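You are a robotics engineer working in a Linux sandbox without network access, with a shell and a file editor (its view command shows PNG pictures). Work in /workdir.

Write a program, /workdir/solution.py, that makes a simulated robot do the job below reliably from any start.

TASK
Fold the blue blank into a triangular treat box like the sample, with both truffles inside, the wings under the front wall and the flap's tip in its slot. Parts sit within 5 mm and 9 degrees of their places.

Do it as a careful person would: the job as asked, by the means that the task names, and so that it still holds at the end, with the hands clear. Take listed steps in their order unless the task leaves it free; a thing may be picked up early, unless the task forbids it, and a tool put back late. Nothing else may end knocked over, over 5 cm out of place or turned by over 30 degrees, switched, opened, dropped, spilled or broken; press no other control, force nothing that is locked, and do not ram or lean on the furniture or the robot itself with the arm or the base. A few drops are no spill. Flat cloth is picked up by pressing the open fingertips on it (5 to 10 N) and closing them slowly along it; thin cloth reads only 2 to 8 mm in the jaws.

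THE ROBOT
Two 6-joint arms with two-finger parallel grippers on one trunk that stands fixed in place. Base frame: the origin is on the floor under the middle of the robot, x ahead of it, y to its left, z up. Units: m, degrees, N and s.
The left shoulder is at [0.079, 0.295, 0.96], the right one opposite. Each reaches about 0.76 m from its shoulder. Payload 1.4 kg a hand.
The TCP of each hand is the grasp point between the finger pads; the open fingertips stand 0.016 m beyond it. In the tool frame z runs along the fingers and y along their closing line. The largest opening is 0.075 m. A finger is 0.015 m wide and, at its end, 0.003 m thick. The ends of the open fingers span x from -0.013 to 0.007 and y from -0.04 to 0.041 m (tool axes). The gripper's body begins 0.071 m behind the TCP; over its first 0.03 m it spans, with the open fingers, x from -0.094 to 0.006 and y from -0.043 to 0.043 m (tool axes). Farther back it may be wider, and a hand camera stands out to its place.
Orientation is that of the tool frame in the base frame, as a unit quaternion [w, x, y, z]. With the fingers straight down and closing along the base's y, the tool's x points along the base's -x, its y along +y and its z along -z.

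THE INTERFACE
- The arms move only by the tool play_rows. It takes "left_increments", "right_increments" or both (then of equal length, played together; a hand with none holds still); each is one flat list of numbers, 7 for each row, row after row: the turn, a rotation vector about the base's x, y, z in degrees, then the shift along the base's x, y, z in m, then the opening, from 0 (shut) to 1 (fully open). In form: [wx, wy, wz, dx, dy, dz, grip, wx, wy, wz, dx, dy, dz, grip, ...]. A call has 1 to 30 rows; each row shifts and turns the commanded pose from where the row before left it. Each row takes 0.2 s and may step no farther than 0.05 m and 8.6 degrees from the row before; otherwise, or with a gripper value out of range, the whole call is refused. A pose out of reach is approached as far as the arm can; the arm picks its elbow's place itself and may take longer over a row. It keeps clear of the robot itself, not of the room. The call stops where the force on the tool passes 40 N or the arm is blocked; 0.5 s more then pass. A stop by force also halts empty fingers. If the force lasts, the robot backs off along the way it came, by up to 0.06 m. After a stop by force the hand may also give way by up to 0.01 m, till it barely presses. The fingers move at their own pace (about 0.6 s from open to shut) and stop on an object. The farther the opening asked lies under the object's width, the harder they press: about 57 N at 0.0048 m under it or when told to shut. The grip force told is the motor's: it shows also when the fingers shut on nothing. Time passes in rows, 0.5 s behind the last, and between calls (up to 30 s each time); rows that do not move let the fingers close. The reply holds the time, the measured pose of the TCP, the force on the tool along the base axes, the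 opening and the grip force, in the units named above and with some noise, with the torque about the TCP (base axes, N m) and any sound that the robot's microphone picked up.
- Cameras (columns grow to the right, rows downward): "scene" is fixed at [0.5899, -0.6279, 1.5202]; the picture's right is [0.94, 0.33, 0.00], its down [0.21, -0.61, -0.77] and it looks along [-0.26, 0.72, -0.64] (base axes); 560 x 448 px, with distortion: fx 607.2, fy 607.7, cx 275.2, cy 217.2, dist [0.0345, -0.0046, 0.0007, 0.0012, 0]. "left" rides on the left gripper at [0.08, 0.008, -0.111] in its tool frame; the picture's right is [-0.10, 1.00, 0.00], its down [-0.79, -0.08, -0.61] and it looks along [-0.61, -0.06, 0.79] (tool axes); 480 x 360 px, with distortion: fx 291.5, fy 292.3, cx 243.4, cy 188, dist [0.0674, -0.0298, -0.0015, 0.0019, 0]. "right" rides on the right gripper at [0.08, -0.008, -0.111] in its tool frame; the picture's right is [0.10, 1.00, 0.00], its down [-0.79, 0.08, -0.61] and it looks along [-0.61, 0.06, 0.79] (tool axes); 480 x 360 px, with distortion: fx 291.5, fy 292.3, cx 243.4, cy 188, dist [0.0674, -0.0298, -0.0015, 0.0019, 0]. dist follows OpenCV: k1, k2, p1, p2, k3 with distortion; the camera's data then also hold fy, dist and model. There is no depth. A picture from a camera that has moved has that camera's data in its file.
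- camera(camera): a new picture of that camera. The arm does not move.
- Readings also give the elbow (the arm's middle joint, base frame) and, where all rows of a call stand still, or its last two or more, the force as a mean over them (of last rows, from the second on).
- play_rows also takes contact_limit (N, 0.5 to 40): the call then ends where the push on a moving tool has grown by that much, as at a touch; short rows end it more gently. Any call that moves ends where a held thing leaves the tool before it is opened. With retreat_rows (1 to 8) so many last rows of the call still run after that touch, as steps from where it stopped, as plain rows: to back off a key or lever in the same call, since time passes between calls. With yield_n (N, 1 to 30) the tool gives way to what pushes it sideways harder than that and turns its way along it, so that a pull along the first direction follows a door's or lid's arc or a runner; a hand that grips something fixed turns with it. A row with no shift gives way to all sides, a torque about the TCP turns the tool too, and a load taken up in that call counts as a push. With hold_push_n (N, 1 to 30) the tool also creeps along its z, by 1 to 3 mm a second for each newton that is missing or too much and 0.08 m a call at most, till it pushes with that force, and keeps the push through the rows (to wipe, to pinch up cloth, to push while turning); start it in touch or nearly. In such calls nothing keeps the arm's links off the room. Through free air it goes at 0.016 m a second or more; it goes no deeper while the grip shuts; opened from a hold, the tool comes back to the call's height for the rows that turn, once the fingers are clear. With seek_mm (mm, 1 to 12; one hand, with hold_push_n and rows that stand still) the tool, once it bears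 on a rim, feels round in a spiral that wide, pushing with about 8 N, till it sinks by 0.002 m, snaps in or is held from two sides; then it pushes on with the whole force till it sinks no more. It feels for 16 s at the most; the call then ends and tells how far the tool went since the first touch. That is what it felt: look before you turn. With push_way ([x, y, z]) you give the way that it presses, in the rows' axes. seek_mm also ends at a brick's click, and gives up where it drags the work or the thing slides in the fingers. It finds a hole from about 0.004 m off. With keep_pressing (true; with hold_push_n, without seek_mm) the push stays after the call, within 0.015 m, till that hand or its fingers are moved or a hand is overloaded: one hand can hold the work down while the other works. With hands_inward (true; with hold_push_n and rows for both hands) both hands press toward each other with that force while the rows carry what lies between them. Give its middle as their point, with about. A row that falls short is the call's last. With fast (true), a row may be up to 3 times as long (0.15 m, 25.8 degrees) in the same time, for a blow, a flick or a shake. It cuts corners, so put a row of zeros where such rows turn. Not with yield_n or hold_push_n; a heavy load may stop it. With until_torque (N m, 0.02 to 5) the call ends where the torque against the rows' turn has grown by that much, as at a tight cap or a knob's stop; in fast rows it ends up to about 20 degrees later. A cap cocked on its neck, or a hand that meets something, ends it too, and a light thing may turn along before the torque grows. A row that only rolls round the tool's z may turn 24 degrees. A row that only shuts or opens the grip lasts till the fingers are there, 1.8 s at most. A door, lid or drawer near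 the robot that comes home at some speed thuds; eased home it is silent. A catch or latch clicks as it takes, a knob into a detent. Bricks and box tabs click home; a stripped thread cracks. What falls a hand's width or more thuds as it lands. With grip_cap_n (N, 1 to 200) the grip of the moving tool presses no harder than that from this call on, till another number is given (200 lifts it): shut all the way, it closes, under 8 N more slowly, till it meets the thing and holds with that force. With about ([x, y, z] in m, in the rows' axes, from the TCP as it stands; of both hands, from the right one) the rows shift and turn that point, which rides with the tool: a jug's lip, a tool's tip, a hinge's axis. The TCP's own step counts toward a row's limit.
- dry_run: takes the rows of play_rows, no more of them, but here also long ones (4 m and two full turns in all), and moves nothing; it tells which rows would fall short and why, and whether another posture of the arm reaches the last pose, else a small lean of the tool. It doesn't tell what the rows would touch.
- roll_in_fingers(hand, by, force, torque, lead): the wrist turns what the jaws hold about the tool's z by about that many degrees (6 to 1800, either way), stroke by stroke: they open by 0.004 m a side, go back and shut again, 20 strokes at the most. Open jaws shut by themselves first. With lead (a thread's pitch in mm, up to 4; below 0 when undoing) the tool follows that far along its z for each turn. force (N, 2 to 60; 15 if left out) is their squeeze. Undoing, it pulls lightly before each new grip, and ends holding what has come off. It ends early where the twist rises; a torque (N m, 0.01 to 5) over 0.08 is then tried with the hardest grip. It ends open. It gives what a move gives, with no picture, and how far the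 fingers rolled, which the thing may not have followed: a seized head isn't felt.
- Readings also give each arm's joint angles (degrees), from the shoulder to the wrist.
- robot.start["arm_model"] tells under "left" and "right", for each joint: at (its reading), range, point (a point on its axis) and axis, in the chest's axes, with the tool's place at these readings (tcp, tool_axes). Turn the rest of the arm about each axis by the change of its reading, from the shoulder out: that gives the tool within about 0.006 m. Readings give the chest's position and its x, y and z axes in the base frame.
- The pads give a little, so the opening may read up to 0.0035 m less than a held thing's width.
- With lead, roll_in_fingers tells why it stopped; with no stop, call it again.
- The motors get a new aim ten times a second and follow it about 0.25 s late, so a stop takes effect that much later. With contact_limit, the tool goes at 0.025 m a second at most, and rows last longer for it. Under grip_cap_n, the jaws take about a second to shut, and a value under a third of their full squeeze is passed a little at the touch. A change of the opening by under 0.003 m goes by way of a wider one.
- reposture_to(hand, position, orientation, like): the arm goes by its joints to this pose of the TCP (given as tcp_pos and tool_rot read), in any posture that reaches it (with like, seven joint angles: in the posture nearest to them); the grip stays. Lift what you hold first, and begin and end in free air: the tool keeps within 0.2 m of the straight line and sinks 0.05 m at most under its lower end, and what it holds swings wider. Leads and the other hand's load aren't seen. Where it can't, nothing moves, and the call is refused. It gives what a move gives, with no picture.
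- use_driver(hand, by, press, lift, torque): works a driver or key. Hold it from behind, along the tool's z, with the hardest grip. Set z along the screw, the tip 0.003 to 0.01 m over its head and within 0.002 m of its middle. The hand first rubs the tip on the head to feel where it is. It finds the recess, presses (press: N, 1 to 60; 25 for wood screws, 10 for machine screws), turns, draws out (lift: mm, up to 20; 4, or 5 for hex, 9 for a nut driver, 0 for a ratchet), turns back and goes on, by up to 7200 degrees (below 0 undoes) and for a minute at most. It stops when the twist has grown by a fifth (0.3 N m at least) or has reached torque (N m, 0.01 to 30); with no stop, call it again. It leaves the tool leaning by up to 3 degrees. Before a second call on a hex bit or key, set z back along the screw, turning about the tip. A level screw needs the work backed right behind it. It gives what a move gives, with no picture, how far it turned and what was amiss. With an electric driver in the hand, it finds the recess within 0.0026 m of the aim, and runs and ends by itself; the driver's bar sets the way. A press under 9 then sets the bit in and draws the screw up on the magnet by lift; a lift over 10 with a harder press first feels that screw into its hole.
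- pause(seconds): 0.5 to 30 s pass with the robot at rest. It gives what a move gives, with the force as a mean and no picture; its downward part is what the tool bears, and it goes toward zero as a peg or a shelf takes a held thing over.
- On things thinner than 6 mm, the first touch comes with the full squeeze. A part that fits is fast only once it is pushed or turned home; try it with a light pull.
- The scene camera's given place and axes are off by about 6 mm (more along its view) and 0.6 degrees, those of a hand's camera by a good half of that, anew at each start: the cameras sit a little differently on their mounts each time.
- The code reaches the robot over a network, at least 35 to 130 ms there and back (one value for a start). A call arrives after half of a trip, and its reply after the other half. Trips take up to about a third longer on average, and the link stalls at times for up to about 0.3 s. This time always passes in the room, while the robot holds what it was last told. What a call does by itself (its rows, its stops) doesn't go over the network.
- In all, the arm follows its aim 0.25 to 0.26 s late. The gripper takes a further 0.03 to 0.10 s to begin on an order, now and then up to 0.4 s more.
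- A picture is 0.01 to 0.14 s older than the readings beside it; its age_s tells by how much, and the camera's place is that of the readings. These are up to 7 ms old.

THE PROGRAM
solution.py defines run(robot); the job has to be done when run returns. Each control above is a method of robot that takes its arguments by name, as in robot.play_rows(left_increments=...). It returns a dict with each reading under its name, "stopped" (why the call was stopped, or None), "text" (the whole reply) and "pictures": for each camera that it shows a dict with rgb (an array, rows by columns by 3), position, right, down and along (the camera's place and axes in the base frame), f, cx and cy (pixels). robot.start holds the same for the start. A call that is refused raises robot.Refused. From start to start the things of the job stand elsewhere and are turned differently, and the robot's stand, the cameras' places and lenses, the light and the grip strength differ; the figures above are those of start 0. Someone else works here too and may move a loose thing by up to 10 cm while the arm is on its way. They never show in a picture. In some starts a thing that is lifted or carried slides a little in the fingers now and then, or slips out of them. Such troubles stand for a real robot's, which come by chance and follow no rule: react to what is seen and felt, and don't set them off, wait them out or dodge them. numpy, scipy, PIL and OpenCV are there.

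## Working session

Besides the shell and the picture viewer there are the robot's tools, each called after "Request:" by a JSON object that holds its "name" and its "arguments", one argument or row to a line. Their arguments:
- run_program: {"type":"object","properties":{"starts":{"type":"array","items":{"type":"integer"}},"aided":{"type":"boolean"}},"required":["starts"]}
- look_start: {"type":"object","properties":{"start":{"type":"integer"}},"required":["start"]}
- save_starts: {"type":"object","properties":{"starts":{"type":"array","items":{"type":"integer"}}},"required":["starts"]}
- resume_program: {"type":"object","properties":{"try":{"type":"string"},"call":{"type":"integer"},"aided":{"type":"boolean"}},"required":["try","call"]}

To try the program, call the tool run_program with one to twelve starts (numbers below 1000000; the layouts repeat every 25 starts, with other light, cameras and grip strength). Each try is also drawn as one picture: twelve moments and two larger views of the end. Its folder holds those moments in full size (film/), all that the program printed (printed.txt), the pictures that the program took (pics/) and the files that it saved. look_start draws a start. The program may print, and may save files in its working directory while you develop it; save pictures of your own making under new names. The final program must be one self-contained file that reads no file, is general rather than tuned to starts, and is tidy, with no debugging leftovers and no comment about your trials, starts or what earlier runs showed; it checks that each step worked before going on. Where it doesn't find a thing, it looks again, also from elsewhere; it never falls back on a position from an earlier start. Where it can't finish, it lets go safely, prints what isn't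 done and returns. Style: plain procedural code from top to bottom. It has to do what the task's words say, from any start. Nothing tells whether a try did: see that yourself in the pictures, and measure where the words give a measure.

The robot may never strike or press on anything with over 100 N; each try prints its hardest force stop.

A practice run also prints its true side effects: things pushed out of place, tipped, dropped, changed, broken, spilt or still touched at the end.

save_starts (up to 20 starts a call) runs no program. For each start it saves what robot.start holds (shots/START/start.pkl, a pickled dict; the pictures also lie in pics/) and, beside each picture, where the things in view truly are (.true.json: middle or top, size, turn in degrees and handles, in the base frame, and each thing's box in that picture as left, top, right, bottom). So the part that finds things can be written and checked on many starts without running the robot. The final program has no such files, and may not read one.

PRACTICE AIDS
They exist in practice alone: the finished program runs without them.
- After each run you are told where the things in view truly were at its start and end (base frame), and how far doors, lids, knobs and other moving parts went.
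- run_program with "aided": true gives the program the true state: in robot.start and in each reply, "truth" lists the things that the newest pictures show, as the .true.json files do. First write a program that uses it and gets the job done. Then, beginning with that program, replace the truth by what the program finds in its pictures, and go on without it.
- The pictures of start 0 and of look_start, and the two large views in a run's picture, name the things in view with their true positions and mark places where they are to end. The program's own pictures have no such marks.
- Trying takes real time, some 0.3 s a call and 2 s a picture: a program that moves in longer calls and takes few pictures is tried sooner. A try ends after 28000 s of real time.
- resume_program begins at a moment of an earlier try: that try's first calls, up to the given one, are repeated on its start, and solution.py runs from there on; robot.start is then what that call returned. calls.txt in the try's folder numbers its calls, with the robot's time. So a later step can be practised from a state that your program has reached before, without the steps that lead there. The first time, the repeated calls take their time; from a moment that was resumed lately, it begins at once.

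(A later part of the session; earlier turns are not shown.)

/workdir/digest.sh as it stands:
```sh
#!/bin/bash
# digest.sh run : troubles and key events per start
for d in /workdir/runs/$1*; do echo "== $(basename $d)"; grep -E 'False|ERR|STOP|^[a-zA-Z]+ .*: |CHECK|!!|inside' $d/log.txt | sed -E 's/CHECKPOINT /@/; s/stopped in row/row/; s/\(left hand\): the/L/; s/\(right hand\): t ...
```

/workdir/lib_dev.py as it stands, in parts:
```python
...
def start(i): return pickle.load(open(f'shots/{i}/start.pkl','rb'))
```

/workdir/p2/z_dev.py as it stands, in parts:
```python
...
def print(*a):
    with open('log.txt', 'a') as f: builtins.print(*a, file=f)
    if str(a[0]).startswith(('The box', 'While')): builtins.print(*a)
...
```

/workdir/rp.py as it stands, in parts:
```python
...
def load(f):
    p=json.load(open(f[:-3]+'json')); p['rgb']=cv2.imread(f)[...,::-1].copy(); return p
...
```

```bash
cd /workdir; ./digest.sh 093 | grep -v '^L[lr] '; echo; sed -n '/CHECKPOINT ends/,/CHECKPOINT wings/p' runs/093_start113/log.txt | cut -c1-200
```

```text
== 093_start110
@found 20 @ends 180 
 inside [([-6.3, 10.1, 11.5])] 0 
 inside [([-6. , 10.4, 11.5]), ([22.3, 3.3, 11.5])] 0 @filled 460 
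 !! 501 heard: click 
The box is shut with both truffles inside. 
== 093_start111
@found 18 
 STOP 37 row 7 L held thing left the tool 0.0528 0.1 @ends 242 @wings 306 @raised 340 @tip 407 @front 425 @back 457 
 inside [([-0.9, 7.4, 11.5])] 0 
 inside [([ 1.1, 9.9, 11.5]), ([22.3, 14.9, 11.5])] 0 @filled 519 
 !! 556 heard: click 
The box is shut with both truffles inside. 
== 093_start112
@found 18 @ends 184 @wings 250 
raising the back: the fingers did not get around the right end @raised 294 @tip 378 @front 396 
 inside [([-2.1, 6.6, 11.5])] 0 
 STOP 491 row 11 R held thing left the tool; the comm 0.075 0.1 
putting the truffles in: row 11 R held thing left the tool  
 inside [([-2. , 7.4, 11.5])] 0 
 STOP 518 row 4 R held thing left the tool; the comma 0.075 0.0 
putting the truffles in: row 4 R held thing left the tool  
 inside [([-2.3, 6.1, 11.5])] 0 
 inside [([-3.1, 11.4, 11.5]), ([19.3, 2.2, 11.5])] 0 @filled 561 
 !! 602 heard: click 
The box is shut with both truffles inside. 
== 093_start113
@found 18 
 STOP 51 row 7 L held thing left the tool 0.0496 0.1 
folding the ends: row 7 L held thing left the tool  @ends 203 
 inside [([14.7, -2. , 11.5])] 0 
 inside [([-1.1, 2.1, 11.5]), ([17.8, -0.2, 11.5])] 0 @filled 500 
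 !! 538 heard: click 
shutting the box: the blank is not where it was 
shutting the box: the blank is not where it was 
shutting the box: the blank is not where it was 
shutting the box: the blank is not where it was 
shutting the box: the blank is not where it was 
The box is not shut, and 2 of 2 truffles are inside. Stopped while shutting the box: it did not work in 8 trie 
== 093_start114
@found 18 
 STOP 68 row 2 L held thing left the tool 0.0492 0.0 @ends 156 
 inside [([-8.6, 10.7, 11.5])] 0 
 inside [([20.5, 1.6, 11.5]), ([-7.1, 12.8, 11.5])] 0 @filled 465 
 !! 501 heard: click 
The box is shut with both truffles inside. 
== 093_start115
@found 18 
 STOP 111 row 12 L force on the tool passed its limit 0.0374 0.1 
folding the ends: row 12 L force on the tool passed its limit at 40 N (the readings are from after the stop)  @ends 160 @wings 223 @raised 255 @tip 340 @front 358 @back 389 
 inside [([12.3, 9.5, 11.5])] 0 
 inside [([-7.7, 0.7, 11.5]), ([13.9, 12.2, 11.5])] 0 @filled 451 
 !! 492 heard: click 
The box is shut with both truffles inside. 
== 093_start127
@found 18 @ends 203 @wings 264 @raised 297 @tip 362 @front 379 @back 411 
 inside [([-5.3, 6.3, 11.5])] 0 
 inside [([14.4, -5.6, 11.5]), ([-6.4, 7.2, 11.5])] 0 @filled 479 
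 !! 517 heard: click 
The box is shut with both truffles inside. 
== 093_start132
@found 18 
 STOP 39 row 7 L arm was blocked (hand on something o 0.049 1.6 
folding the ends: row 7 L arm was blocked (hand on something outside)  @ends 169 @wings 227 @raised 259 @tip 302 @front 318 @back 349 
 inside [([-3.7, -4.1, 11.5])] 0 
 inside [([-5.8, -6.9, 11.5]), ([ 21.5, -10.9, 11.5])] 0 @filled 412 
 !! 446 heard: click 
The box is shut with both truffles inside. 

CHECKPOINT ends 203
Ll 205 True 98/99 b1.8  j [ 3.2  0.1 -0. ] [473 223  75] T 467 227 75  
  around 209 w 24.5 f 0.0 F [ 1.3 -0.4 -3.3] tip [ -2.1 -11.6  30.9] T 467 227 75 
  pinched 211 w 0.5 f 56.1 F [ 4.8 -0.4  0.4] tip [ -2.4 -10.1  32.4] T 468 226 75 t1 
Ll 215 True 113/117 b1.6  j [-0.4  3.4 -0.5] [469 221 131] T 463 225 131  
Ll 217 True 143/148 b2.1  j [-1.9  1.3  1. ] [467 222 131] T 463 225 131  
Ll 219 True 103/107 b2.0  j [-0.2  1.2  0.2] [468 222 131] T 463 225 131  
  around 158 223 w 16.2 f 0.1 F [-3.2  0.2 -1.2] tip [16.2  8.6  0.9] T 460 240 124 Rend=93
  pinched 224 w 0.3 f 56.3 F [-2.8 -1.1  0.8] tip [16.5  8.7  1.3] 
  rolled 158 226 w 0.6 f 56.0 F [3.4 0.1 8.7] tip [-1.9 13.2 14.1] T 442 225 94 t1 Rend=101 Rwing=105
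  back 229 w 0.3 f 56.5 F [ 3.7 -3.5 -0.5] tip [ 4.9 13.1 29.1] T 451 220 107 t8 front=8 Rend=114 Rwing=59
Ll 232 True 136/137 b8.3 x2 j [ -3.4 -12.1  -3.4] [452 214 109] T 447 221 108 front=1 Rend=89 Rwing=56 ERR Rwing+27
Ll 234 True 129/129 b2.9  j [-0.6  1.9 -0.5] [452 216 109] T 447 221 108  ERR Rwing+31
Ll 236 True 64/69 b1.3  j [ 1.9 -0.7  0.6] [452 216 108] T 447 221 108  ERR Rwing+19
  around 242 w 24.2 f 0.1 F [ 1.6  0.1 -1.1] tip [ -0.7 -10.5  32.4] T 447 221 108 
  pinched 244 w 0.5 f 56.1 F [ 3.  -2.4  0. ] tip [-2.1 -9.9 32.5] T 448 219 108 
Ll 248 True 88/94 b2.2  j [ 4.3 -0.4  0.1] [463 217  23] T 458 218 23  ERR Rwing+14
Ll 250 True 134/134 b2.0 x2 j [-0.1  1.9 -0.2] [462 217  23] T 458 218 23  
Ll 252 True 77/78 b1.5  j [ 0.4 -0.3  0. ] [462 217  22] T 458 218 23  
  around 158 255 w 15.7 f 0.0 F [1.1 0.7 2.2] tip [16.4 -9.   0.2] T 458 218 23 
  pinched 256 w 0.3 f 55.7 F [0.2 1.8 3.3] tip [16.2 -8.9  0.3] 
  rolled 158 258 w 0.3 f 56.2 F [ 1.2 -0.6  3.6] tip [-19.8  -9.7 -13.4] T 452 218 23 t1 Lend=67 Lwing=159
  back 261 w 0.3 f 56.2 F [-3.1 -0.4  5.5] tip [ 1.  -8.7 14.5] T 461 209 14 t2 back=3 Lend=93 Lwing=102
Ll 264 True 120/121 b2.0  j [ 0.4 -5.2  0.1] [461 215   8] T 457 215 8 back=1 Lwing=85 
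Ll 266 True 136/138 b2.1  j [-0.8  1.   0. ] [460 215   8] T 457 215 8  
CHECKPOINT wings 266
```

```bash
cd /workdir; sed -n '/CHECKPOINT filled/,$p' runs/093_start113/log.txt | cut -c1-200 | head -90
```

```text
CHECKPOINT filled 500
Ll 503 True 160/167 b4.5  j [1.8 0.  0. ] [439 190 -26] T 434 193 -25  ERR flap+8
Lr 506 True 158/160 b1.4  j [-0.9  1.4  0.2] [439 190 -26] T 434 193 -25  ERR flap+8
Lr 510 True 123/133 b1.8  j [1.1 1.2 0.1] [439 190 -26] T 434 193 -25  ERR flap+7
Ll 513 True 78/89 b7.8 x2 j [-4.   2.1  3.2] [437 189 -27] T 434 193 -25  ERR flap+6
  before 521 w 0.0 f 40.2 F [-2.1  0.1 -1.4] tip [86.3  2.9 72.9] T 434 193 -25 
  pushed L [ 9.4  0.  95. ] [ 8.9  0.  96.2] R [57.  -0.  15.1] 523 w 74.7 f 0.1 F [-3.6 -6.2  1.4] tip [62.   2.1  9.5] T 437 193 -26 front=34 back=89 flap=-3
  pushed L [-4.9  6.  59.3] [-3.6 -0.  69.9] R [47.2 -0.  25.5] 525 w 74.9 f 0.0 F [-0.9 -2.6 -2.3] tip [49.8  2.7 23.7] T 438 197 -26 t2 front=47 back=104
  pushed L [-13.5   4.3  52.4] [-7.7  0.  44.4] R [24.1 -0.  32.9] 527 w 74.7 f 0.2 F [-3.6 -6.2  1.9] tip [21.1  2.1 36.7] T 441 202 -26 front=66 back=121
  pushed L [-16.6   2.8  51.3] [-11.1   0.   34.3] R [-0.5 -0.  32. ] 529 w 74.7 f 0.1 F [-3.6 -7.1  1.7] tip [-0.5  3.  32.8] T 441 199 -26 front=89 Rend=76 Rwing=73
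  pushed L [-24.2   1.8  50.2] [-17.4   0.   31.6] R [-14.3  -0.   30.5] 531 w 74.7 f 0.0 F [-5.1 -8.8  2.1] tip [-16.    3.5  32.8] T 438 191 -26 front=118 Rend=70 Rwing=97 Lwing=86
  spread 533 w 58.6 f 0.1 F [5.6 5.3 3.1] tip [-42.    0.3  63. ] T 438 189 -27 front=120 flap=24 Rwing=98 Lwing=88
  flap 535 w 33.3 f 0.2 F [3.7 3.6 1.7] tip [-36.7  -1.7  47.6] T 438 188 -28 front=118 flap=100 Rend=72 Rwing=96 Lwing=86
  home 537 w 30.1 f 0.0 F [5.5 4.5 1.9] tip [-28.7  -2.6  46.2] T 442 193 -28 flap=114 Rend=73
   !! 538 heard: click
  home 539 w 27.7 f 8.0 F [-4.5  2.8  5.1] tip [-27.2  -2.8  43.5] T 443 194 -28 front=120 flap=120 Rend=75
  home 540 w 27.7 f 8.0 F [-4.5  2.8  5.1] tip [-27.2  -2.8  43.5] T 443 194 -28 
  home 541 w 27.7 f 8.0 F [-4.5  2.8  5.1] tip [-27.2  -2.8  43.5] T 443 194 -28 
  home 542 w 27.7 f 8.0 F [-4.5  2.8  5.1] tip [-27.2  -2.8  43.5] T 443 194 -28 
Ll 548 True 44/45 b3.6  j [-6.2 -8.1 -2.5] [443 192 -29] T 443 194 -28  ERR back+8 Rend+13 Rwing-38
Lr 551 True 12/14 b6.9 x2 j [-4.8 -0.7  0.3] [446 191 -28] T 443 194 -28  ERR back+8 Lend-4 Rwing-38
   holds {'left': (22, 0, -1), 'right': (22, 50, 1)}
Lr 555 True 14/17 b3.0 x2 j [-3.6 -1.7 -1.1] [447 191 -28] T 443 194 -28  ERR back+8 Lend-4 Rwing-38
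  beside 561 w 0.0 f 12.7 F [ 2.4  1.6 -1. ] tip [24.4 -2.4 30.8] T 443 194 -28 
Ll 563 True 17/19 b2.4 x2 j [ 0.2 -0.1  0.5] [447 191 -28] T 443 194 -28  ERR back+8 Lend-23 Rwing-38
Ll 565 True 16/19 b2.2 x2 j [ 0.3 -2.9  0.7] [448 192 -29] T 443 194 -28  ERR back+8 Lend-24 Rwing-38
Ll 567 True 45/47 b2.4  j [0.4 0.7 0.6] [448 192 -29] T 443 194 -28  ERR back+8 Lend-24 Rwing-37
shutting the box: the blank is not where it was
Ll 573 True 54/56 b2.9  j [-1.   2.1 -1.5] [448 189 -30] T 443 194 -28  ERR back+8 Rend+5 Lend-24 Rwing-31
Lr 576 False 14/25 b11.1 x2 j [0. 0. 0.] [448 189 -30] T 443 194 -28  ERR back+8 Rend+5 Lend-24 Rwing-31
   holds {'left': (22, 0, -1), 'right': (22, 50, 1)}
Lr 580 False 14/17 b10.8 x2 j [0. 0. 0.] [448 189 -30] T 443 194 -28  ERR back+8 Rend+5 Lend-24 Rwing-31
shutting the box: the blank is not where it was
Ll 586 True 58/60 b2.7  j [-0.2  0.2 -2.8] [448 188 -30] T 443 194 -28  ERR back+7 Rend+4 Rwing-28
Lr 589 True 10/10 b5.7  j [1.7 0.8 0.4] [447 188 -30] T 443 194 -28  ERR back+7 Lend-4 Rwing-28
   holds {'left': (22, 0, -1), 'right': (22, 50, 1)}
Lr 593 False 9/12 b8.9 x2 j [0. 0. 0.] [447 188 -30] T 443 194 -28  ERR back+7 Lend-4 Rwing-28
shutting the box: the blank is not where it was
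Ll 597 True 52/53 b1.7  j [ 0.2  0.4 -0.5] [447 187 -30] T 443 194 -28  ERR back+4 Rend+5 Rwing-29
Lr 600 True 11/11 b4.1  j [ 0.2 -0.3  0. ] [447 188 -30] T 443 194 -28  ERR back+4 Lend-4 Rwing-29
   holds {'left': (22, 0, -1), 'right': (22, 50, 1)}
Lr 604 True 14/17 b9.1 x2 j [-1.1 -4.  -0.9] [450 189 -28] T 443 194 -28  ERR back+4 Rwing-32
  beside 607 w 0.0 f 20.8 F [-6.2 -3.8  1.1] tip [26.8 -1.3 36.5] T 443 194 -28 
Ll 609 True 21/24 b22.4 x2 j [1.6 3.6 0.2] [448 187 -29] T 443 194 -28  ERR back+4 Rwing-29
  beside 615 w 0.0 f 42.5 F [-0.4  1.1  1.6] tip [15.6  2.3 32.8] T 443 194 -28 
  pressed [ 4.8  3.4 31.5] 617 w 0.0 f 21.6 F [ 8.7  5.8 -2.6] tip [ 4.8  1.2 26.1] T 443 194 -28 Rend=77 Rwing=95
Ll 621 True 54/54 b2.4  j [ 0.8 -1.3 -0.8] [448 188 -30] T 443 194 -29  ERR Rend+5 Rwing-28
Lr 624 True 12/13 b9.8  j [1.9 0.5 0.5] [447 188 -30] T 443 194 -29  ERR Lend-4 Rwing-28 Lwing-12
   holds {'left': (22, 0, -1), 'right': (22, 50, 1)}
Lr 628 False 13/15 b9.6 x2 j [0. 0. 0.] [447 188 -30] T 443 194 -29  ERR Lend-4 Rwing-28 Lwing-12
shutting the box: the blank is not where it was
Ll 634 True 65/69 b1.5  j [-0.7 -0.7  0.1] [449 188 -30] T 443 194 -29  ERR front-25 Rwing-21 Lwing-9
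Lr 637 True 12/12 b4.3  j [0.5 0.4 0.4] [449 188 -30] T 443 194 -29  ERR Rwing-22
   holds {'left': (22, 0, -1), 'right': (22, 50, 1)}
Lr 641 True 13/13 b3.7  j [-0.6  0.8  2. ] [449 188 -30] T 443 194 -29  ERR Rwing-22
  beside 647 w 0.0 f 15.0 F [ 1.2  2.7 -2.5] tip [27.   0.8 36.8] T 443 194 -29 
Ll 649 True 23/26 b2.1 x2 j [-0.2  1.6  0.6] [450 187 -30] T 443 194 -29  ERR Rwing-22
Ll 651 True 22/22 b1.3  j [ 0.8 -0.4  0.5] [450 187 -30] T 443 194 -29  ERR Rwing-23
  beside 657 w 0.0 f 39.5 F [0.  0.1 1.8] tip [15.1  2.3 33.2] T 443 194 -29 
  pressed [ 3.8  2.9 31.6] 659 w 0.0 f 14.9 F [ 9.5  5.5 -2.6] tip [10.5  2.2 39.2] T 443 194 -29 
Ll 663 True 50/50 b2.6  j [-0.9 -0.3 -0.3] [450 187 -30] T 443 194 -29  ERR Rend+18 Lend-10 Rwing-23
Lr 666 True 14/15 b4.9  j [ 0.8 -1.1 -0.8] [450 187 -30] T 443 194 -29  ERR Lend-4 Rwing-23
   holds {'left': (22, 0, -1), 'right': (22, 50, 1)}
Lr 670 False 14/14 b9.3 x2 j [0. 0. 0.] [450 187 -30] T 443 194 -29  ERR Lend-4 Rwing-23
shutting the box: the blank is not where it was
Ll 676 True 64/65 b1.5  j [-0.7 -0.3 -0.1] [451 186 -30] T 443 194 -29  ERR front-22 Rwing-21 Lwing-13
Lr 679 True 10/12 b4.1 x2 j [ 1.   0.4 -0.1] [450 186 -30] T 443 194 -29  ERR Rwing-19 Lwing-12
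The box is not shut, and 2 of 2 truffles are inside. Stopped while shutting the box: it did not work in 8 tries.
```

```bash
cd /workdir; sed -n '/^def fold_wing/,/^def raise_wall/p' p2/d_fold.py; sed -n '/^def carry/,/^def [a-z]/p' p2/d_fold.py;  cat > t22.py <<'E'
import glob,pickle,numpy as np,sys
F=None
G={}; exec(compile(''.join(open('/workdir/p2/%s.py'%(n)).read()+'\n' for n in 'a_geom b_vis c_ctl'.split()),'dev','exec'),G); SL=G['SLOT_OF']
for r in sys.argv[1:]:
  for d in sorted(glob.glob('runs/%s_*'%r)):
    o=[]
    for ck in ('wings','raised','tip','front','back','filled'):
        try: s,D=pickle.load(open(d+'/ck_%s.pkl'%ck,'rb'))
        except Exception: continue
        o.append(' '.join('%.0f/%.0f'%(D['truth'][w]['now'],s['estimate'][SL[w]]) for w in ('right wing','left wing')))
    print(d[5:],' | '.join(o))
E
python3 t22.py 076 081 085 093
```

```text
def fold_wing(name):
    """Pinch the wing of a standing end and roll it inward, pressing the blank on the table so that it stays.

    The end leans outward meanwhile, or the wing's corner would meet the base."""
    end = PANELS[name][0]

    def through(*keys):
        return [on_wing(name, *key) for a, b in zip(keys, keys[1:])
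                for key in np.linspace(a, b, 2 + int(np.hypot(*np.subtract(b, a)) / 8))[1:]]

    def there(deepest):
        now = angle_of(name), angle_of(end)
        return [on_wing(name, *now) @ shift(z=-22), on_wing(name, *now),
                *through(now, (max(now[0], 50), now[1]), (125, 73), (deepest, 73))]

    def back(deepest):
        return through((deepest, 73), (125, 75), (rest_angle(deepest) + 4, 100))
    deepest = choose('left', lambda d: there(d) + back(d), (158, 152, 146, 140), 'the ' + name)
    aim('left', lambda: there(deepest)[0] @ shift(z=-23), 24)
    path, way_back = there(deepest), back(deepest)
    move('left', *path[:2], opening=16, step=10)
    settle('left', 1.5)
    st('around %s' % (deepest,), cam='left', name=name)
    grip('left', 0)
    st('pinched', name=name)
    check_pinch(name)
    state['doubt'][name] = 40
    move('left', *path[1:], press=8, turn=8.4)
    st('rolled %d' % deepest, cam='left', name=name)
    expect(name, rest_angle(deepest), 20)
    move('left', *way_back, press=8, turn=8.4, still=0)
    move('left', way_back[-1], still=1)
    st('back', cam='left', name=name)
    state['doubt'][end] = 3
    let_go(name, rest_angle(deepest) - 4, 12)


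def scoop_path(name, deepest):
    """Where the inner finger pins the parent, the (lean, opening) of each row, and the angle reached."""
    length, first = LENGTH[name], angle_of(name)
    pinned = min(FULL_OPENING - 4 - length * cos(first), max(length + 3, 28))
    deepest = min(deepest, np.degrees(np.arccos(max(-1, (1 - pinned) / length))))
    keys = [(2, pinned + max(0, length * cos(first)) + 4)]
    for angle in np.arange(first + 10, 100, 10):
        x, z = pinned + length * cos(angle), length * sin(angle)
        lean = np.degrees(np.arctan2(z, x) - np.arcsin(length * sin(first) / np.hypot(x, z)))
        if first < 55 and angle - lean < 62:
            keys.append((lean, x * cos(lean) + z * sin(lean) - 2))
    touch, over = max(6, min(pinned, length) / 2), -1 if name == 'tip' else CARD / 2
    for x, z in ((0, min(12, length / 2)), (touch * cos(deepest), touch * sin(deepest) + over)):
        keys.append((np.degrees(np.arctan2(z, pinned + x)), np.hypot(z, pinned + x)))
    leans, openings = np.array(keys[::-1]).T
    steps = np.linspace(openings[-1], openings[0], 1 + max(2, int((openings[-1] - openings[0]) / JAW_STEP)))
    return pinned, list(zip(np.interp(steps, np.maximum.accumulate(openings), leans), steps)), deepest


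def scoop(name, y, deepest):
    """Pin the parent with one finger and sweep a raised panel over with the other."""
    def poses(tilt):
        pinned, rows, _ = scoop_path(name, deepest)
        return [astride(name, -pinned, y, *row, tilt) for row in (rows[0], max(rows))]
    tilt = choose('left', poses, TILTS, 'the ' + name)
    aim('left', lambda: shift(z=height_of(name) + 25) @ poses(tilt)[0], FULL_OPENING)
    pinned, rows, reached = scoop_path(name, deepest)
    path, openings = [astride(name, -pinned, y, *row, tilt) for row in rows], [row[1] for row in rows]
    move('left', shift(z=6) @ path[0], opening=openings[0], step=12)
    settle('left')
    move('left', path[0], press=10, still=1)
    st('pinned %.0f reach %.0f' % (pinned, reached), name=name)
    move('left', *path[1:], opening=openings[1:], press=10, turn=4, still=4, cap=6)
    st('scooped', cam='left', name=name)
    move('left', *path[-3::-2], path[0], opening=openings[-3::-2] + openings[:1], press=10, turn=8, still=1)
    move('left', eased('left', shift(z=max(height_of(name), LENGTH[name]) + 15) @ path[0]), still=0)
    expect(name, max(angle_of(name), rest_angle(reached)), 6)
    may_have_moved(6, 3)


def carry(place, ends=ENDS):
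    """Pinch a standing end behind its wing and slide the blank toward a place, as far as the arm can in one grip."""
    def poses(option):
        share, angle, tilt, name, y, side = option
        return [reach_for(name, 46, y, angle_of(name), tilt, side)] + [
            held(name, 32, y, a, tilt, side, stop) for a, stop in zip([angle_of(name)] + [angle] * share, way_to(place, 7))]
    options = [(share, angle, tilt, name, 11 * back, side * back) for share in (6, 5, 4, 3) for angle in (100, 90, 110)
               for tilt, side in ((0, 1), (12, 1), (25, -1), (35, -1)) for name, back in zip(ENDS, (-1, 1))
               if name in ends and angle_of(name) > 60]
    share, angle, tilt, name, y, side = choose('left', poses, options, 'the blank\'s next place')
    depth = pinch(name, 46, y, tilt, side, angle_of(name))
    stops = way_to(place, 13)[:2 * share + 1]
    move('left', *[held(name, depth, y, angle, tilt, side, stop) for stop in stops], turn=6, step=10)
    state['estimate'][PLACE] = stops[-1]
    let_go(name, min(angle, max(angle_of(name), 90)), 8)


def raise_wall(name):
076_start11 78/80 83/79 | 78/81 83/81 | 78/80 82/81 | 78/81 82/81 | 78/81 82/82 | 78/80 82/82
076_start12 80/81 84/81 | 80/82 84/81 | 80/82 84/81 | 80/82 84/81 | 80/83 84/82 | 80/83 84/82
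076_start5 76/77 82/71 | 76/78 82/80 | 76/78 82/80 | 76/78 82/80 | 76/79 82/81
076_start6 59/60 84/80 | 59/60 84/82 | 59/60 84/82 | 59/60 84/82 | 59/60 84/82 | 59/60 84/82
076_start7 82/86 82/72 | 82/86 82/73 | 82/85 82/72 | 82/85 82/73 | 82/85 82/75 | 82/85 82/76
076_start9 81/83 84/84 | 81/83 83/83 | 81/83 83/83 | 81/84 68/83 | 81/84 68/82 | 81/84 71/82
081_start13 82/82 83/73 | 82/83 83/83 | 82/84 83/82 | 82/84 82/83 | 82/84 82/83 | 82/83 82/81
081_start14 83/83 75/78 | 83/84 75/77 | 83/85 75/77 | 82/85 75/77 | 82/85 75/77 | 82/85 75/76
081_start15 82/84 83/85 | 82/84 83/85 | 82/84 83/85 | 81/84 83/85 | 81/84 83/84 | 82/83 83/84
081_start16 82/83 83/87 | 82/85 82/86 | 82/85 82/85 | 82/85 82/85 | 82/85 82/85 | 82/85 82/84
081_start18 83/86 83/77 | 83/86 83/80 | 83/85 83/80 | 83/85 83/81 | 83/86 83/82 | 83/86 83/82
081_start20 83/84 82/92 | 82/84 82/91 | 82/84 82/90 | 82/85 82/89 | 82/85 82/88 | 82/85 82/87
081_start21 84/84 84/94 | 84/85 83/92 | 84/85 83/91 | 83/86 83/90 | 83/86 83/88 | 83/85 83/87
081_start22 83/83 82/76 | 83/85 82/79 | 83/85 82/79 | 83/85 82/79 | 83/86 82/80 | 83/86 82/80
085_start23 83/85 84/81 | 83/85 83/82 | 83/85 83/82 | 83/85 83/82 | 83/85 83/82 | 83/84 83/81
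085_start24 82/82 84/79 | 82/84 84/81 | 82/85 84/82 | 82/85 84/82 | 82/85 84/83 | 82/84 84/83
085_start25 83/84 84/83 | 83/85 84/84 | 83/86 84/83 | 83/86 84/83 | 83/86 84/83 | 83/84 84/80
085_start26 83/83 84/86 | 83/85 84/85 | 83/85 84/84 | 83/85 84/85 | 83/86 84/85 | 83/86 84/85
085_start27 82/83 83/94 | 82/84 83/85 | 82/85 83/84 | 82/85 83/84 | 82/85 83/85 | 82/85 83/85
085_start28 83/84 82/88 | 83/85 82/86 | 83/85 82/85 | 83/86 82/85 | 83/86 82/85 | 83/83 82/84
085_start29 84/85 82/80 | 84/86 82/82 | 84/86 82/81 | 84/86 82/81 | 84/86 82/80 | 83/86 82/81
085_start33 82/83 83/72 | 82/87 83/73 | 82/86 83/84 | 82/86 83/84 | 82/86 83/84 | 82/85 83/83
093_start110 82/85 79/78 | 82/85 79/79 | 82/84 79/78 | 82/85 79/78 | 82/85 79/79 | 82/84 79/79
093_start111 84/84 84/84 | 84/86 84/84 | 84/87 83/84 | 84/87 83/84 | 84/87 83/84 | 84/87 84/84
093_start112 83/83 82/80 | 83/85 82/81 | 83/84 82/80 | 83/84 72/80 | 82/85 72/79 | 82/82 76/72
093_start113 56/56 85/83 | 56/57 85/83 | 56/56 85/83 | 56/57 85/83 | 56/57 85/83 | 56/57 85/83
093_start114 84/85 82/78 | 84/85 82/80 | 84/86 82/80 | 83/86 82/81 | 83/86 82/81 | 83/86 82/81
093_start115 80/80 83/80 | 80/81 83/81 | 80/81 83/81 | 79/82 83/81 | 79/82 83/81 | 79/82 83/81
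093_start127 83/82 83/81 | 83/84 83/83 | 83/85 83/83 | 83/85 83/83 | 83/85 83/83 | 83/85 83/83
093_start132 84/86 83/83 | 84/87 83/83 | 84/86 83/83 | 84/87 83/82 | 84/87 83/83 | 84/86 83/83
```

```bash
cd /workdir; for d in runs/0{76,81,85,93}_*; do echo "$(basename $d): $(sed -n '/CHECKPOINT ends/,/CHECKPOINT wings/p' $d/log.txt | grep -B1 -A3 'around 1[45][0-9] [0-9]' | head -5 | sed -E 's/.*(T [0-9]+ [0-9]+ -?[0-9]+.*)/\1/; s/.*pinched.*tip/P/' | tr '\n' '|' | cut -c1-190)"; done; sed -n '/^def on_wing/,/^def fold_wing/p' p2/d_fold.py
```

```text
076_start11: T 503 150 124  |T 503 150 124 |P [17.2  8.5  0.4] |T 491 158 119 t1 Rend=80 Rwing=147|T 499 155 120 Rend=103 Rwing=85|
076_start12: T 482 209 130  |T 482 209 130 |P [15.1  9.2  0.9] |T 480 209 128 t1 back=2 Rend=77 Rwing=149|T 480 211 130 Rend=102 Rwing=89|
076_start5: T 480 148 122  ERR flap-5|T 480 148 122 |P [15.8  8.1 -2.6] |T 472 154 113 t2 Rend=83 Rwing=143|T 474 154 114 t1 Rend=105 Rwing=81|
076_start6: T 504 98 117  |T 504 98 117 |P [16.7  9.4 -0.3] |T 473 112 84 Rend=98 Rwing=112|T 491 97 105 t4 front=4 Rend=105 Rwing=75|
076_start7: T 478 87 116  |T 478 87 116 |P [14.8  9.1  0.2] |T 478 88 116 Rend=72 Rwing=155|T 483 90 121 t1 Rend=98 Rwing=95|
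076_start9: T 473 18 109  ERR flap-4|T 473 18 109 |P [17.4  8.9 -0.6] |T 442 37 71 t1 Rend=99 Rwing=109|T 456 23 95 t4 front=3 Rend=105 Rwing=73|
081_start13: T 459 223 132  |T 459 223 132 |P [16.6  9.5  2. ] |T 459 223 132 Rend=73 Rwing=154|T 464 225 136 t1 Rend=98 Rwing=93|
081_start14: T 484 202 129  |T 484 202 129 |P [16.1  8.6  0.5] |T 484 205 130 Rend=72 Rwing=155|T 486 206 131 Rend=99 Rwing=93|
081_start15: T 505 158 124  ERR flap-4|T 505 158 124 |P [16.9  8.2  1.3] |T 480 170 104 t3 back=3 Rend=90 Rwing=129|T 496 157 115 t1 back=1 Rend=105 Rwing=79|
081_start16: T 500 82 115  |T 500 82 115 |P [15.3  9.   0.5] |T 499 84 116 Rend=73 Rwing=154|T 497 88 117 Rend=101 Rwing=91|
081_start18: T 474 39 108  ERR flap-4|T 474 39 108 |P [15.8  9.5  0.4] |T 475 39 109 Rend=71 Rwing=155|T 482 41 113 t1 Rend=97 Rwing=96|
081_start20: T 494 146 122  |T 494 146 122 |P [16.6  9.8  0.3] |T 495 148 122 t1 Rend=73 Rwing=154|T 501 150 127 t1 back=2 Rend=97 Rwing=96|
081_start21: T 474 195 128  |T 474 195 128 |P [16.3  9.1  0.7] |T 475 199 131 Rend=71 Rwing=156|T 475 198 131 t1 back=2 Rend=99 Rwing=94|
081_start22: T 476 206 129  |T 476 206 129 |P [16.4  8.7 -0.3] |T 474 211 130 Rend=72 Rwing=155|T 476 210 130 Rend=100 Rwing=90|
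085_start23: T 485 170 126  |T 485 170 126 |P [15.4  9.4  1.1] |T 485 174 128 Rend=72 Rwing=155|T 491 176 132 t2 back=2 Rend=97 Rwing=96|
085_start24: T 494 107 117  |T 494 107 117 |P [17.   9.9  0.9] |T 495 110 119 Rend=72 Rwing=154|T 501 110 122 t1 Rend=98 Rwing=95|
085_start25: T 467 190 126  |T 467 190 126 |P [15.1  8.4 -0.1] |T 467 193 128 Rend=71 Rwing=155|T 471 194 129 t1 Rend=98 Rwing=93|
085_start26: T 502 92 116  |T 502 92 116 |P [18.2  9.3  0.6] |T 504 93 118 Rend=73 Rwing=154|T 511 101 127 t1 back=2 Rend=96 Rwing=102|
085_start27: T 493 159 124  |T 493 159 124 |P [17.3  9.2 -0.4] |T 494 160 125 Rend=73 Rwing=154|T 498 164 130 t1 back=1 Rend=98 Rwing=97|
085_start28: T 495 87 117  |T 495 87 117 |P [15.3  8.3 -0.1] |T 496 90 119 Rend=72 Rwing=155|T 498 90 119 t1 Rend=99 Rwing=93|
085_start29: T 481 84 116  |T 481 84 116 |P [18.6  8.8  0.8] |T 482 87 118 Rend=71 Rwing=156|T 484 89 119 t1 back=1 Rend=99 Rwing=93|
085_start33: T 512 142 122  |T 512 142 122 |P [16.   8.4 -0.3] |T 511 144 123 Rend=73 Rwing=154|T 517 146 125 t1 Rend=98 Rwing=94|
093_start110: T 471 161 124  |T 471 161 124 |P [14.6  8.2  0. ] |T 470 162 124 Rend=71 Rwing=156|T 470 164 125 Rend=99 Rwing=90|
093_start111: T 508 158 125  |T 508 158 125 |P [16.1  8.1 -0.7] |T 510 160 128 t1 back=1 Rend=71 Rwing=156|T 512 158 128 t2 Rend=99 Rwing=94|
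093_start112: T 482 217 130  |T 482 217 130 |P [15.7  9.3  0.7] |T 481 218 131 Rend=72 Rwing=154|T 481 221 133 t1 Rend=99 Rwing=93|
093_start113: T 463 225 131  |T 460 240 124 Rend=93|P [16.5  8.7  1.3] |T 442 225 94 t1 Rend=101 Rwing=105|T 451 220 107 t8 front=8 Rend=114 Rwing=59|
093_start114: T 489 211 130  |T 489 211 130 |P [15.8  9.4 -0.2] |T 491 214 133 Rend=69 Rwing=157|T 499 218 139 t2 back=2 Rend=95 Rwing=100|
093_start115: T 505 157 124  |T 505 157 124 |P [16.8  8.5 -0.2] |T 498 161 120 Rend=78 Rwing=149|T 503 163 126 Rend=99 Rwing=90|
093_start127: T 492 160 123  |T 492 160 123 |P [16.   8.8 -0.5] |T 493 163 125 Rend=71 Rwing=156|T 499 167 130 t1 back=1 Rend=97 Rwing=98|
093_start132: T 479 85 116  |T 479 85 116 |P [18.6  9.   1. ] |T 482 88 120 Rend=69 Rwing=157|T 490 91 126 t3 back=3 Rend=95 Rwing=101|
def on_wing(name, angle, end_angle):
    """The pose that pinches a wing, the fingers pointing down its crease, with the wing and its end at these angles."""
    end = PANELS[name][0]
    H = crease(end) @ turn_y(-end_angle) @ inv(CREASE[end]) @ CREASE[name]
    up = np.sign(H[2, 1])
    return H @ turn_y(-angle) @ shift(16, up * 9) @ turn_x(-90 * up) @ DOWN @ turn_y(6)


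def fold_wing(name):
```

```bash
cd /workdir; cat pic.py; python pic.py runs/093_start113 2 2 219 223 226 229
```

```text
import sys,glob,cv2,numpy as np
# pic.py run cols scale call...
run=sorted(glob.glob('runs/'+sys.argv[1]+'*'))[-1]
f=[x for x in sorted(glob.glob(run+'/pics/*.png'),key=lambda x:int(x.split('/')[-1].split('_')[0])) if '/000_' not in x]
calls=[int(l.split()[0]) for l in open(run+'/calls.txt') if l.strip().endswith('camera')]
m=dict(zip(calls[::-1],f[::-1]))
cols=int(sys.argv[2]); sc=float(sys.argv[3]); W,H=int(480*sc),int(360*sc); ims=[]
for c in map(int,sys.argv[4:]):
    im=cv2.resize(cv2.imread(m[c]),(W,H),interpolation=cv2.INTER_CUBIC if sc>1 else cv2.INTER_AREA)
    cv2.putText(im,str(c),(3,14),0,0.5,(0,255,255),1); ims.append(im)
while len(ims)%cols: ims.append(ims[0]*0)
cv2.imwrite('a.png',np.vstack([np.hstack(ims[i:i+cols]) for i in range(0,len(ims),cols)]))Traceback (most recent call last):
  File "/workdir/pic.py", line 3, in <module>
    run=sorted(glob.glob('runs/'+sys.argv[1]+'*'))[-1]
        ~~~~~~~~~~~~~~~~~~~~~~~~~~~~~~~~~~~~~~~~~~^^^^
IndexError: list index out of range
```

```bash
cd /workdir; python pic.py 093_start113 2 1.5 219 223 226 229; sed -n '219,224p' runs/093_start113/calls.txt; grep -E '^(218|220|221|222|223) ' runs/093_start113/forces.txt
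```

```text
219 364.5 s camera
220 366.9 s play_rows
221 368.1 s play_rows
222 369.2 s play_rows
223 369.3 s camera
224 370.9 s play_rows
218 l F [ 4.1 -1.3 -0.6] q [  8.2  18.5 112.8  29.3 108.2  45.1] p [437.8 268.6 855.3] w 0.0242 
220 l F [-1.5  0.6  1.9] q [  5.7  28.8 111.3  25.  105.6  43.3] p [441.5 277.7 799.7] w 0.0162 
221 l F [-0.7  0.1 -3. ] q [  5.7  27.8 111.3  26.6 107.9  43.4] p [438.2 285.  805.8] w 0.0162 
222 l F [-3.2  0.2 -1.2] q [  5.6  27.9 110.7  25.5 106.8  43.4] p [446.3 281.1 808.1] w 0.0162 
```

View /workdir/a.png

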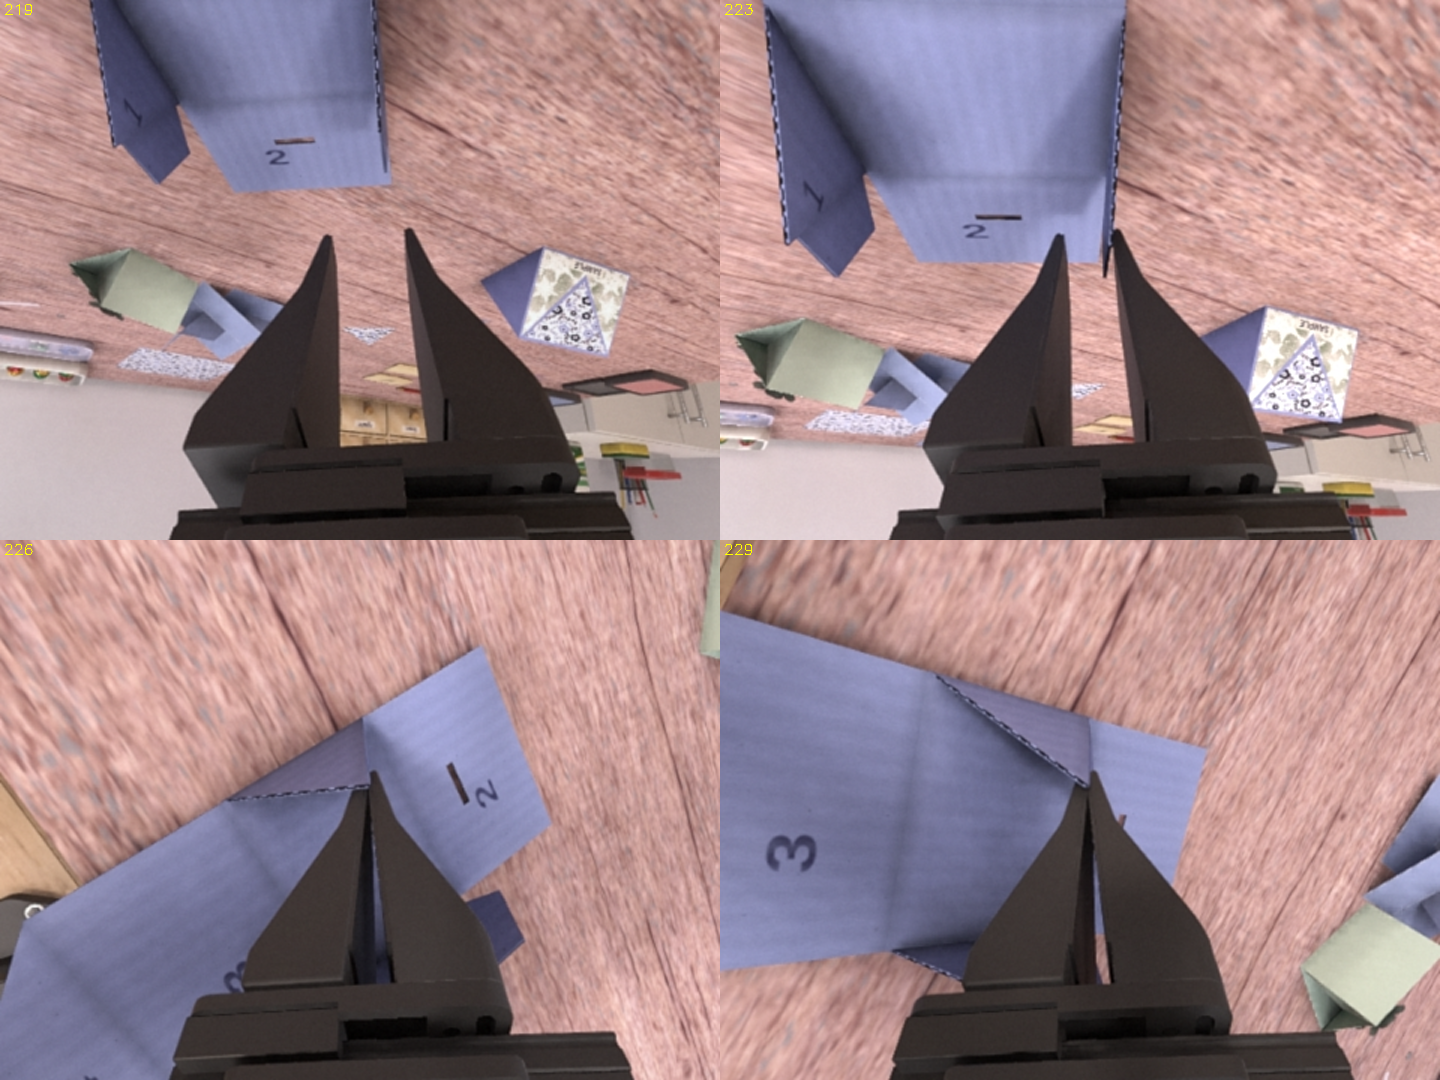

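```bash
cd /workdir; python3 -c "
import cv2,numpy as np
ims=[cv2.imread('runs/093_start113/fit_%03d.jpg'%k)[:480,160:800] for k in (232,234,248,250)]
cv2.imwrite('a.png',np.vstack([np.hstack(ims[:2]),np.hstack(ims[2:])]))"; python3 -c "
import pickle;s=pickle.load(open('/workdir/shots/0/start.pkl','rb'))
print([j['range'] for j in s['arm_model']['left']['joints']] if 'joints' in s['arm_model']['left'] else s['arm_model']['left'].keys())"
```

```text
dict_keys(['at', 'range', 'point', 'axis', 'slides', 'tcp', 'tool_axes'])
```

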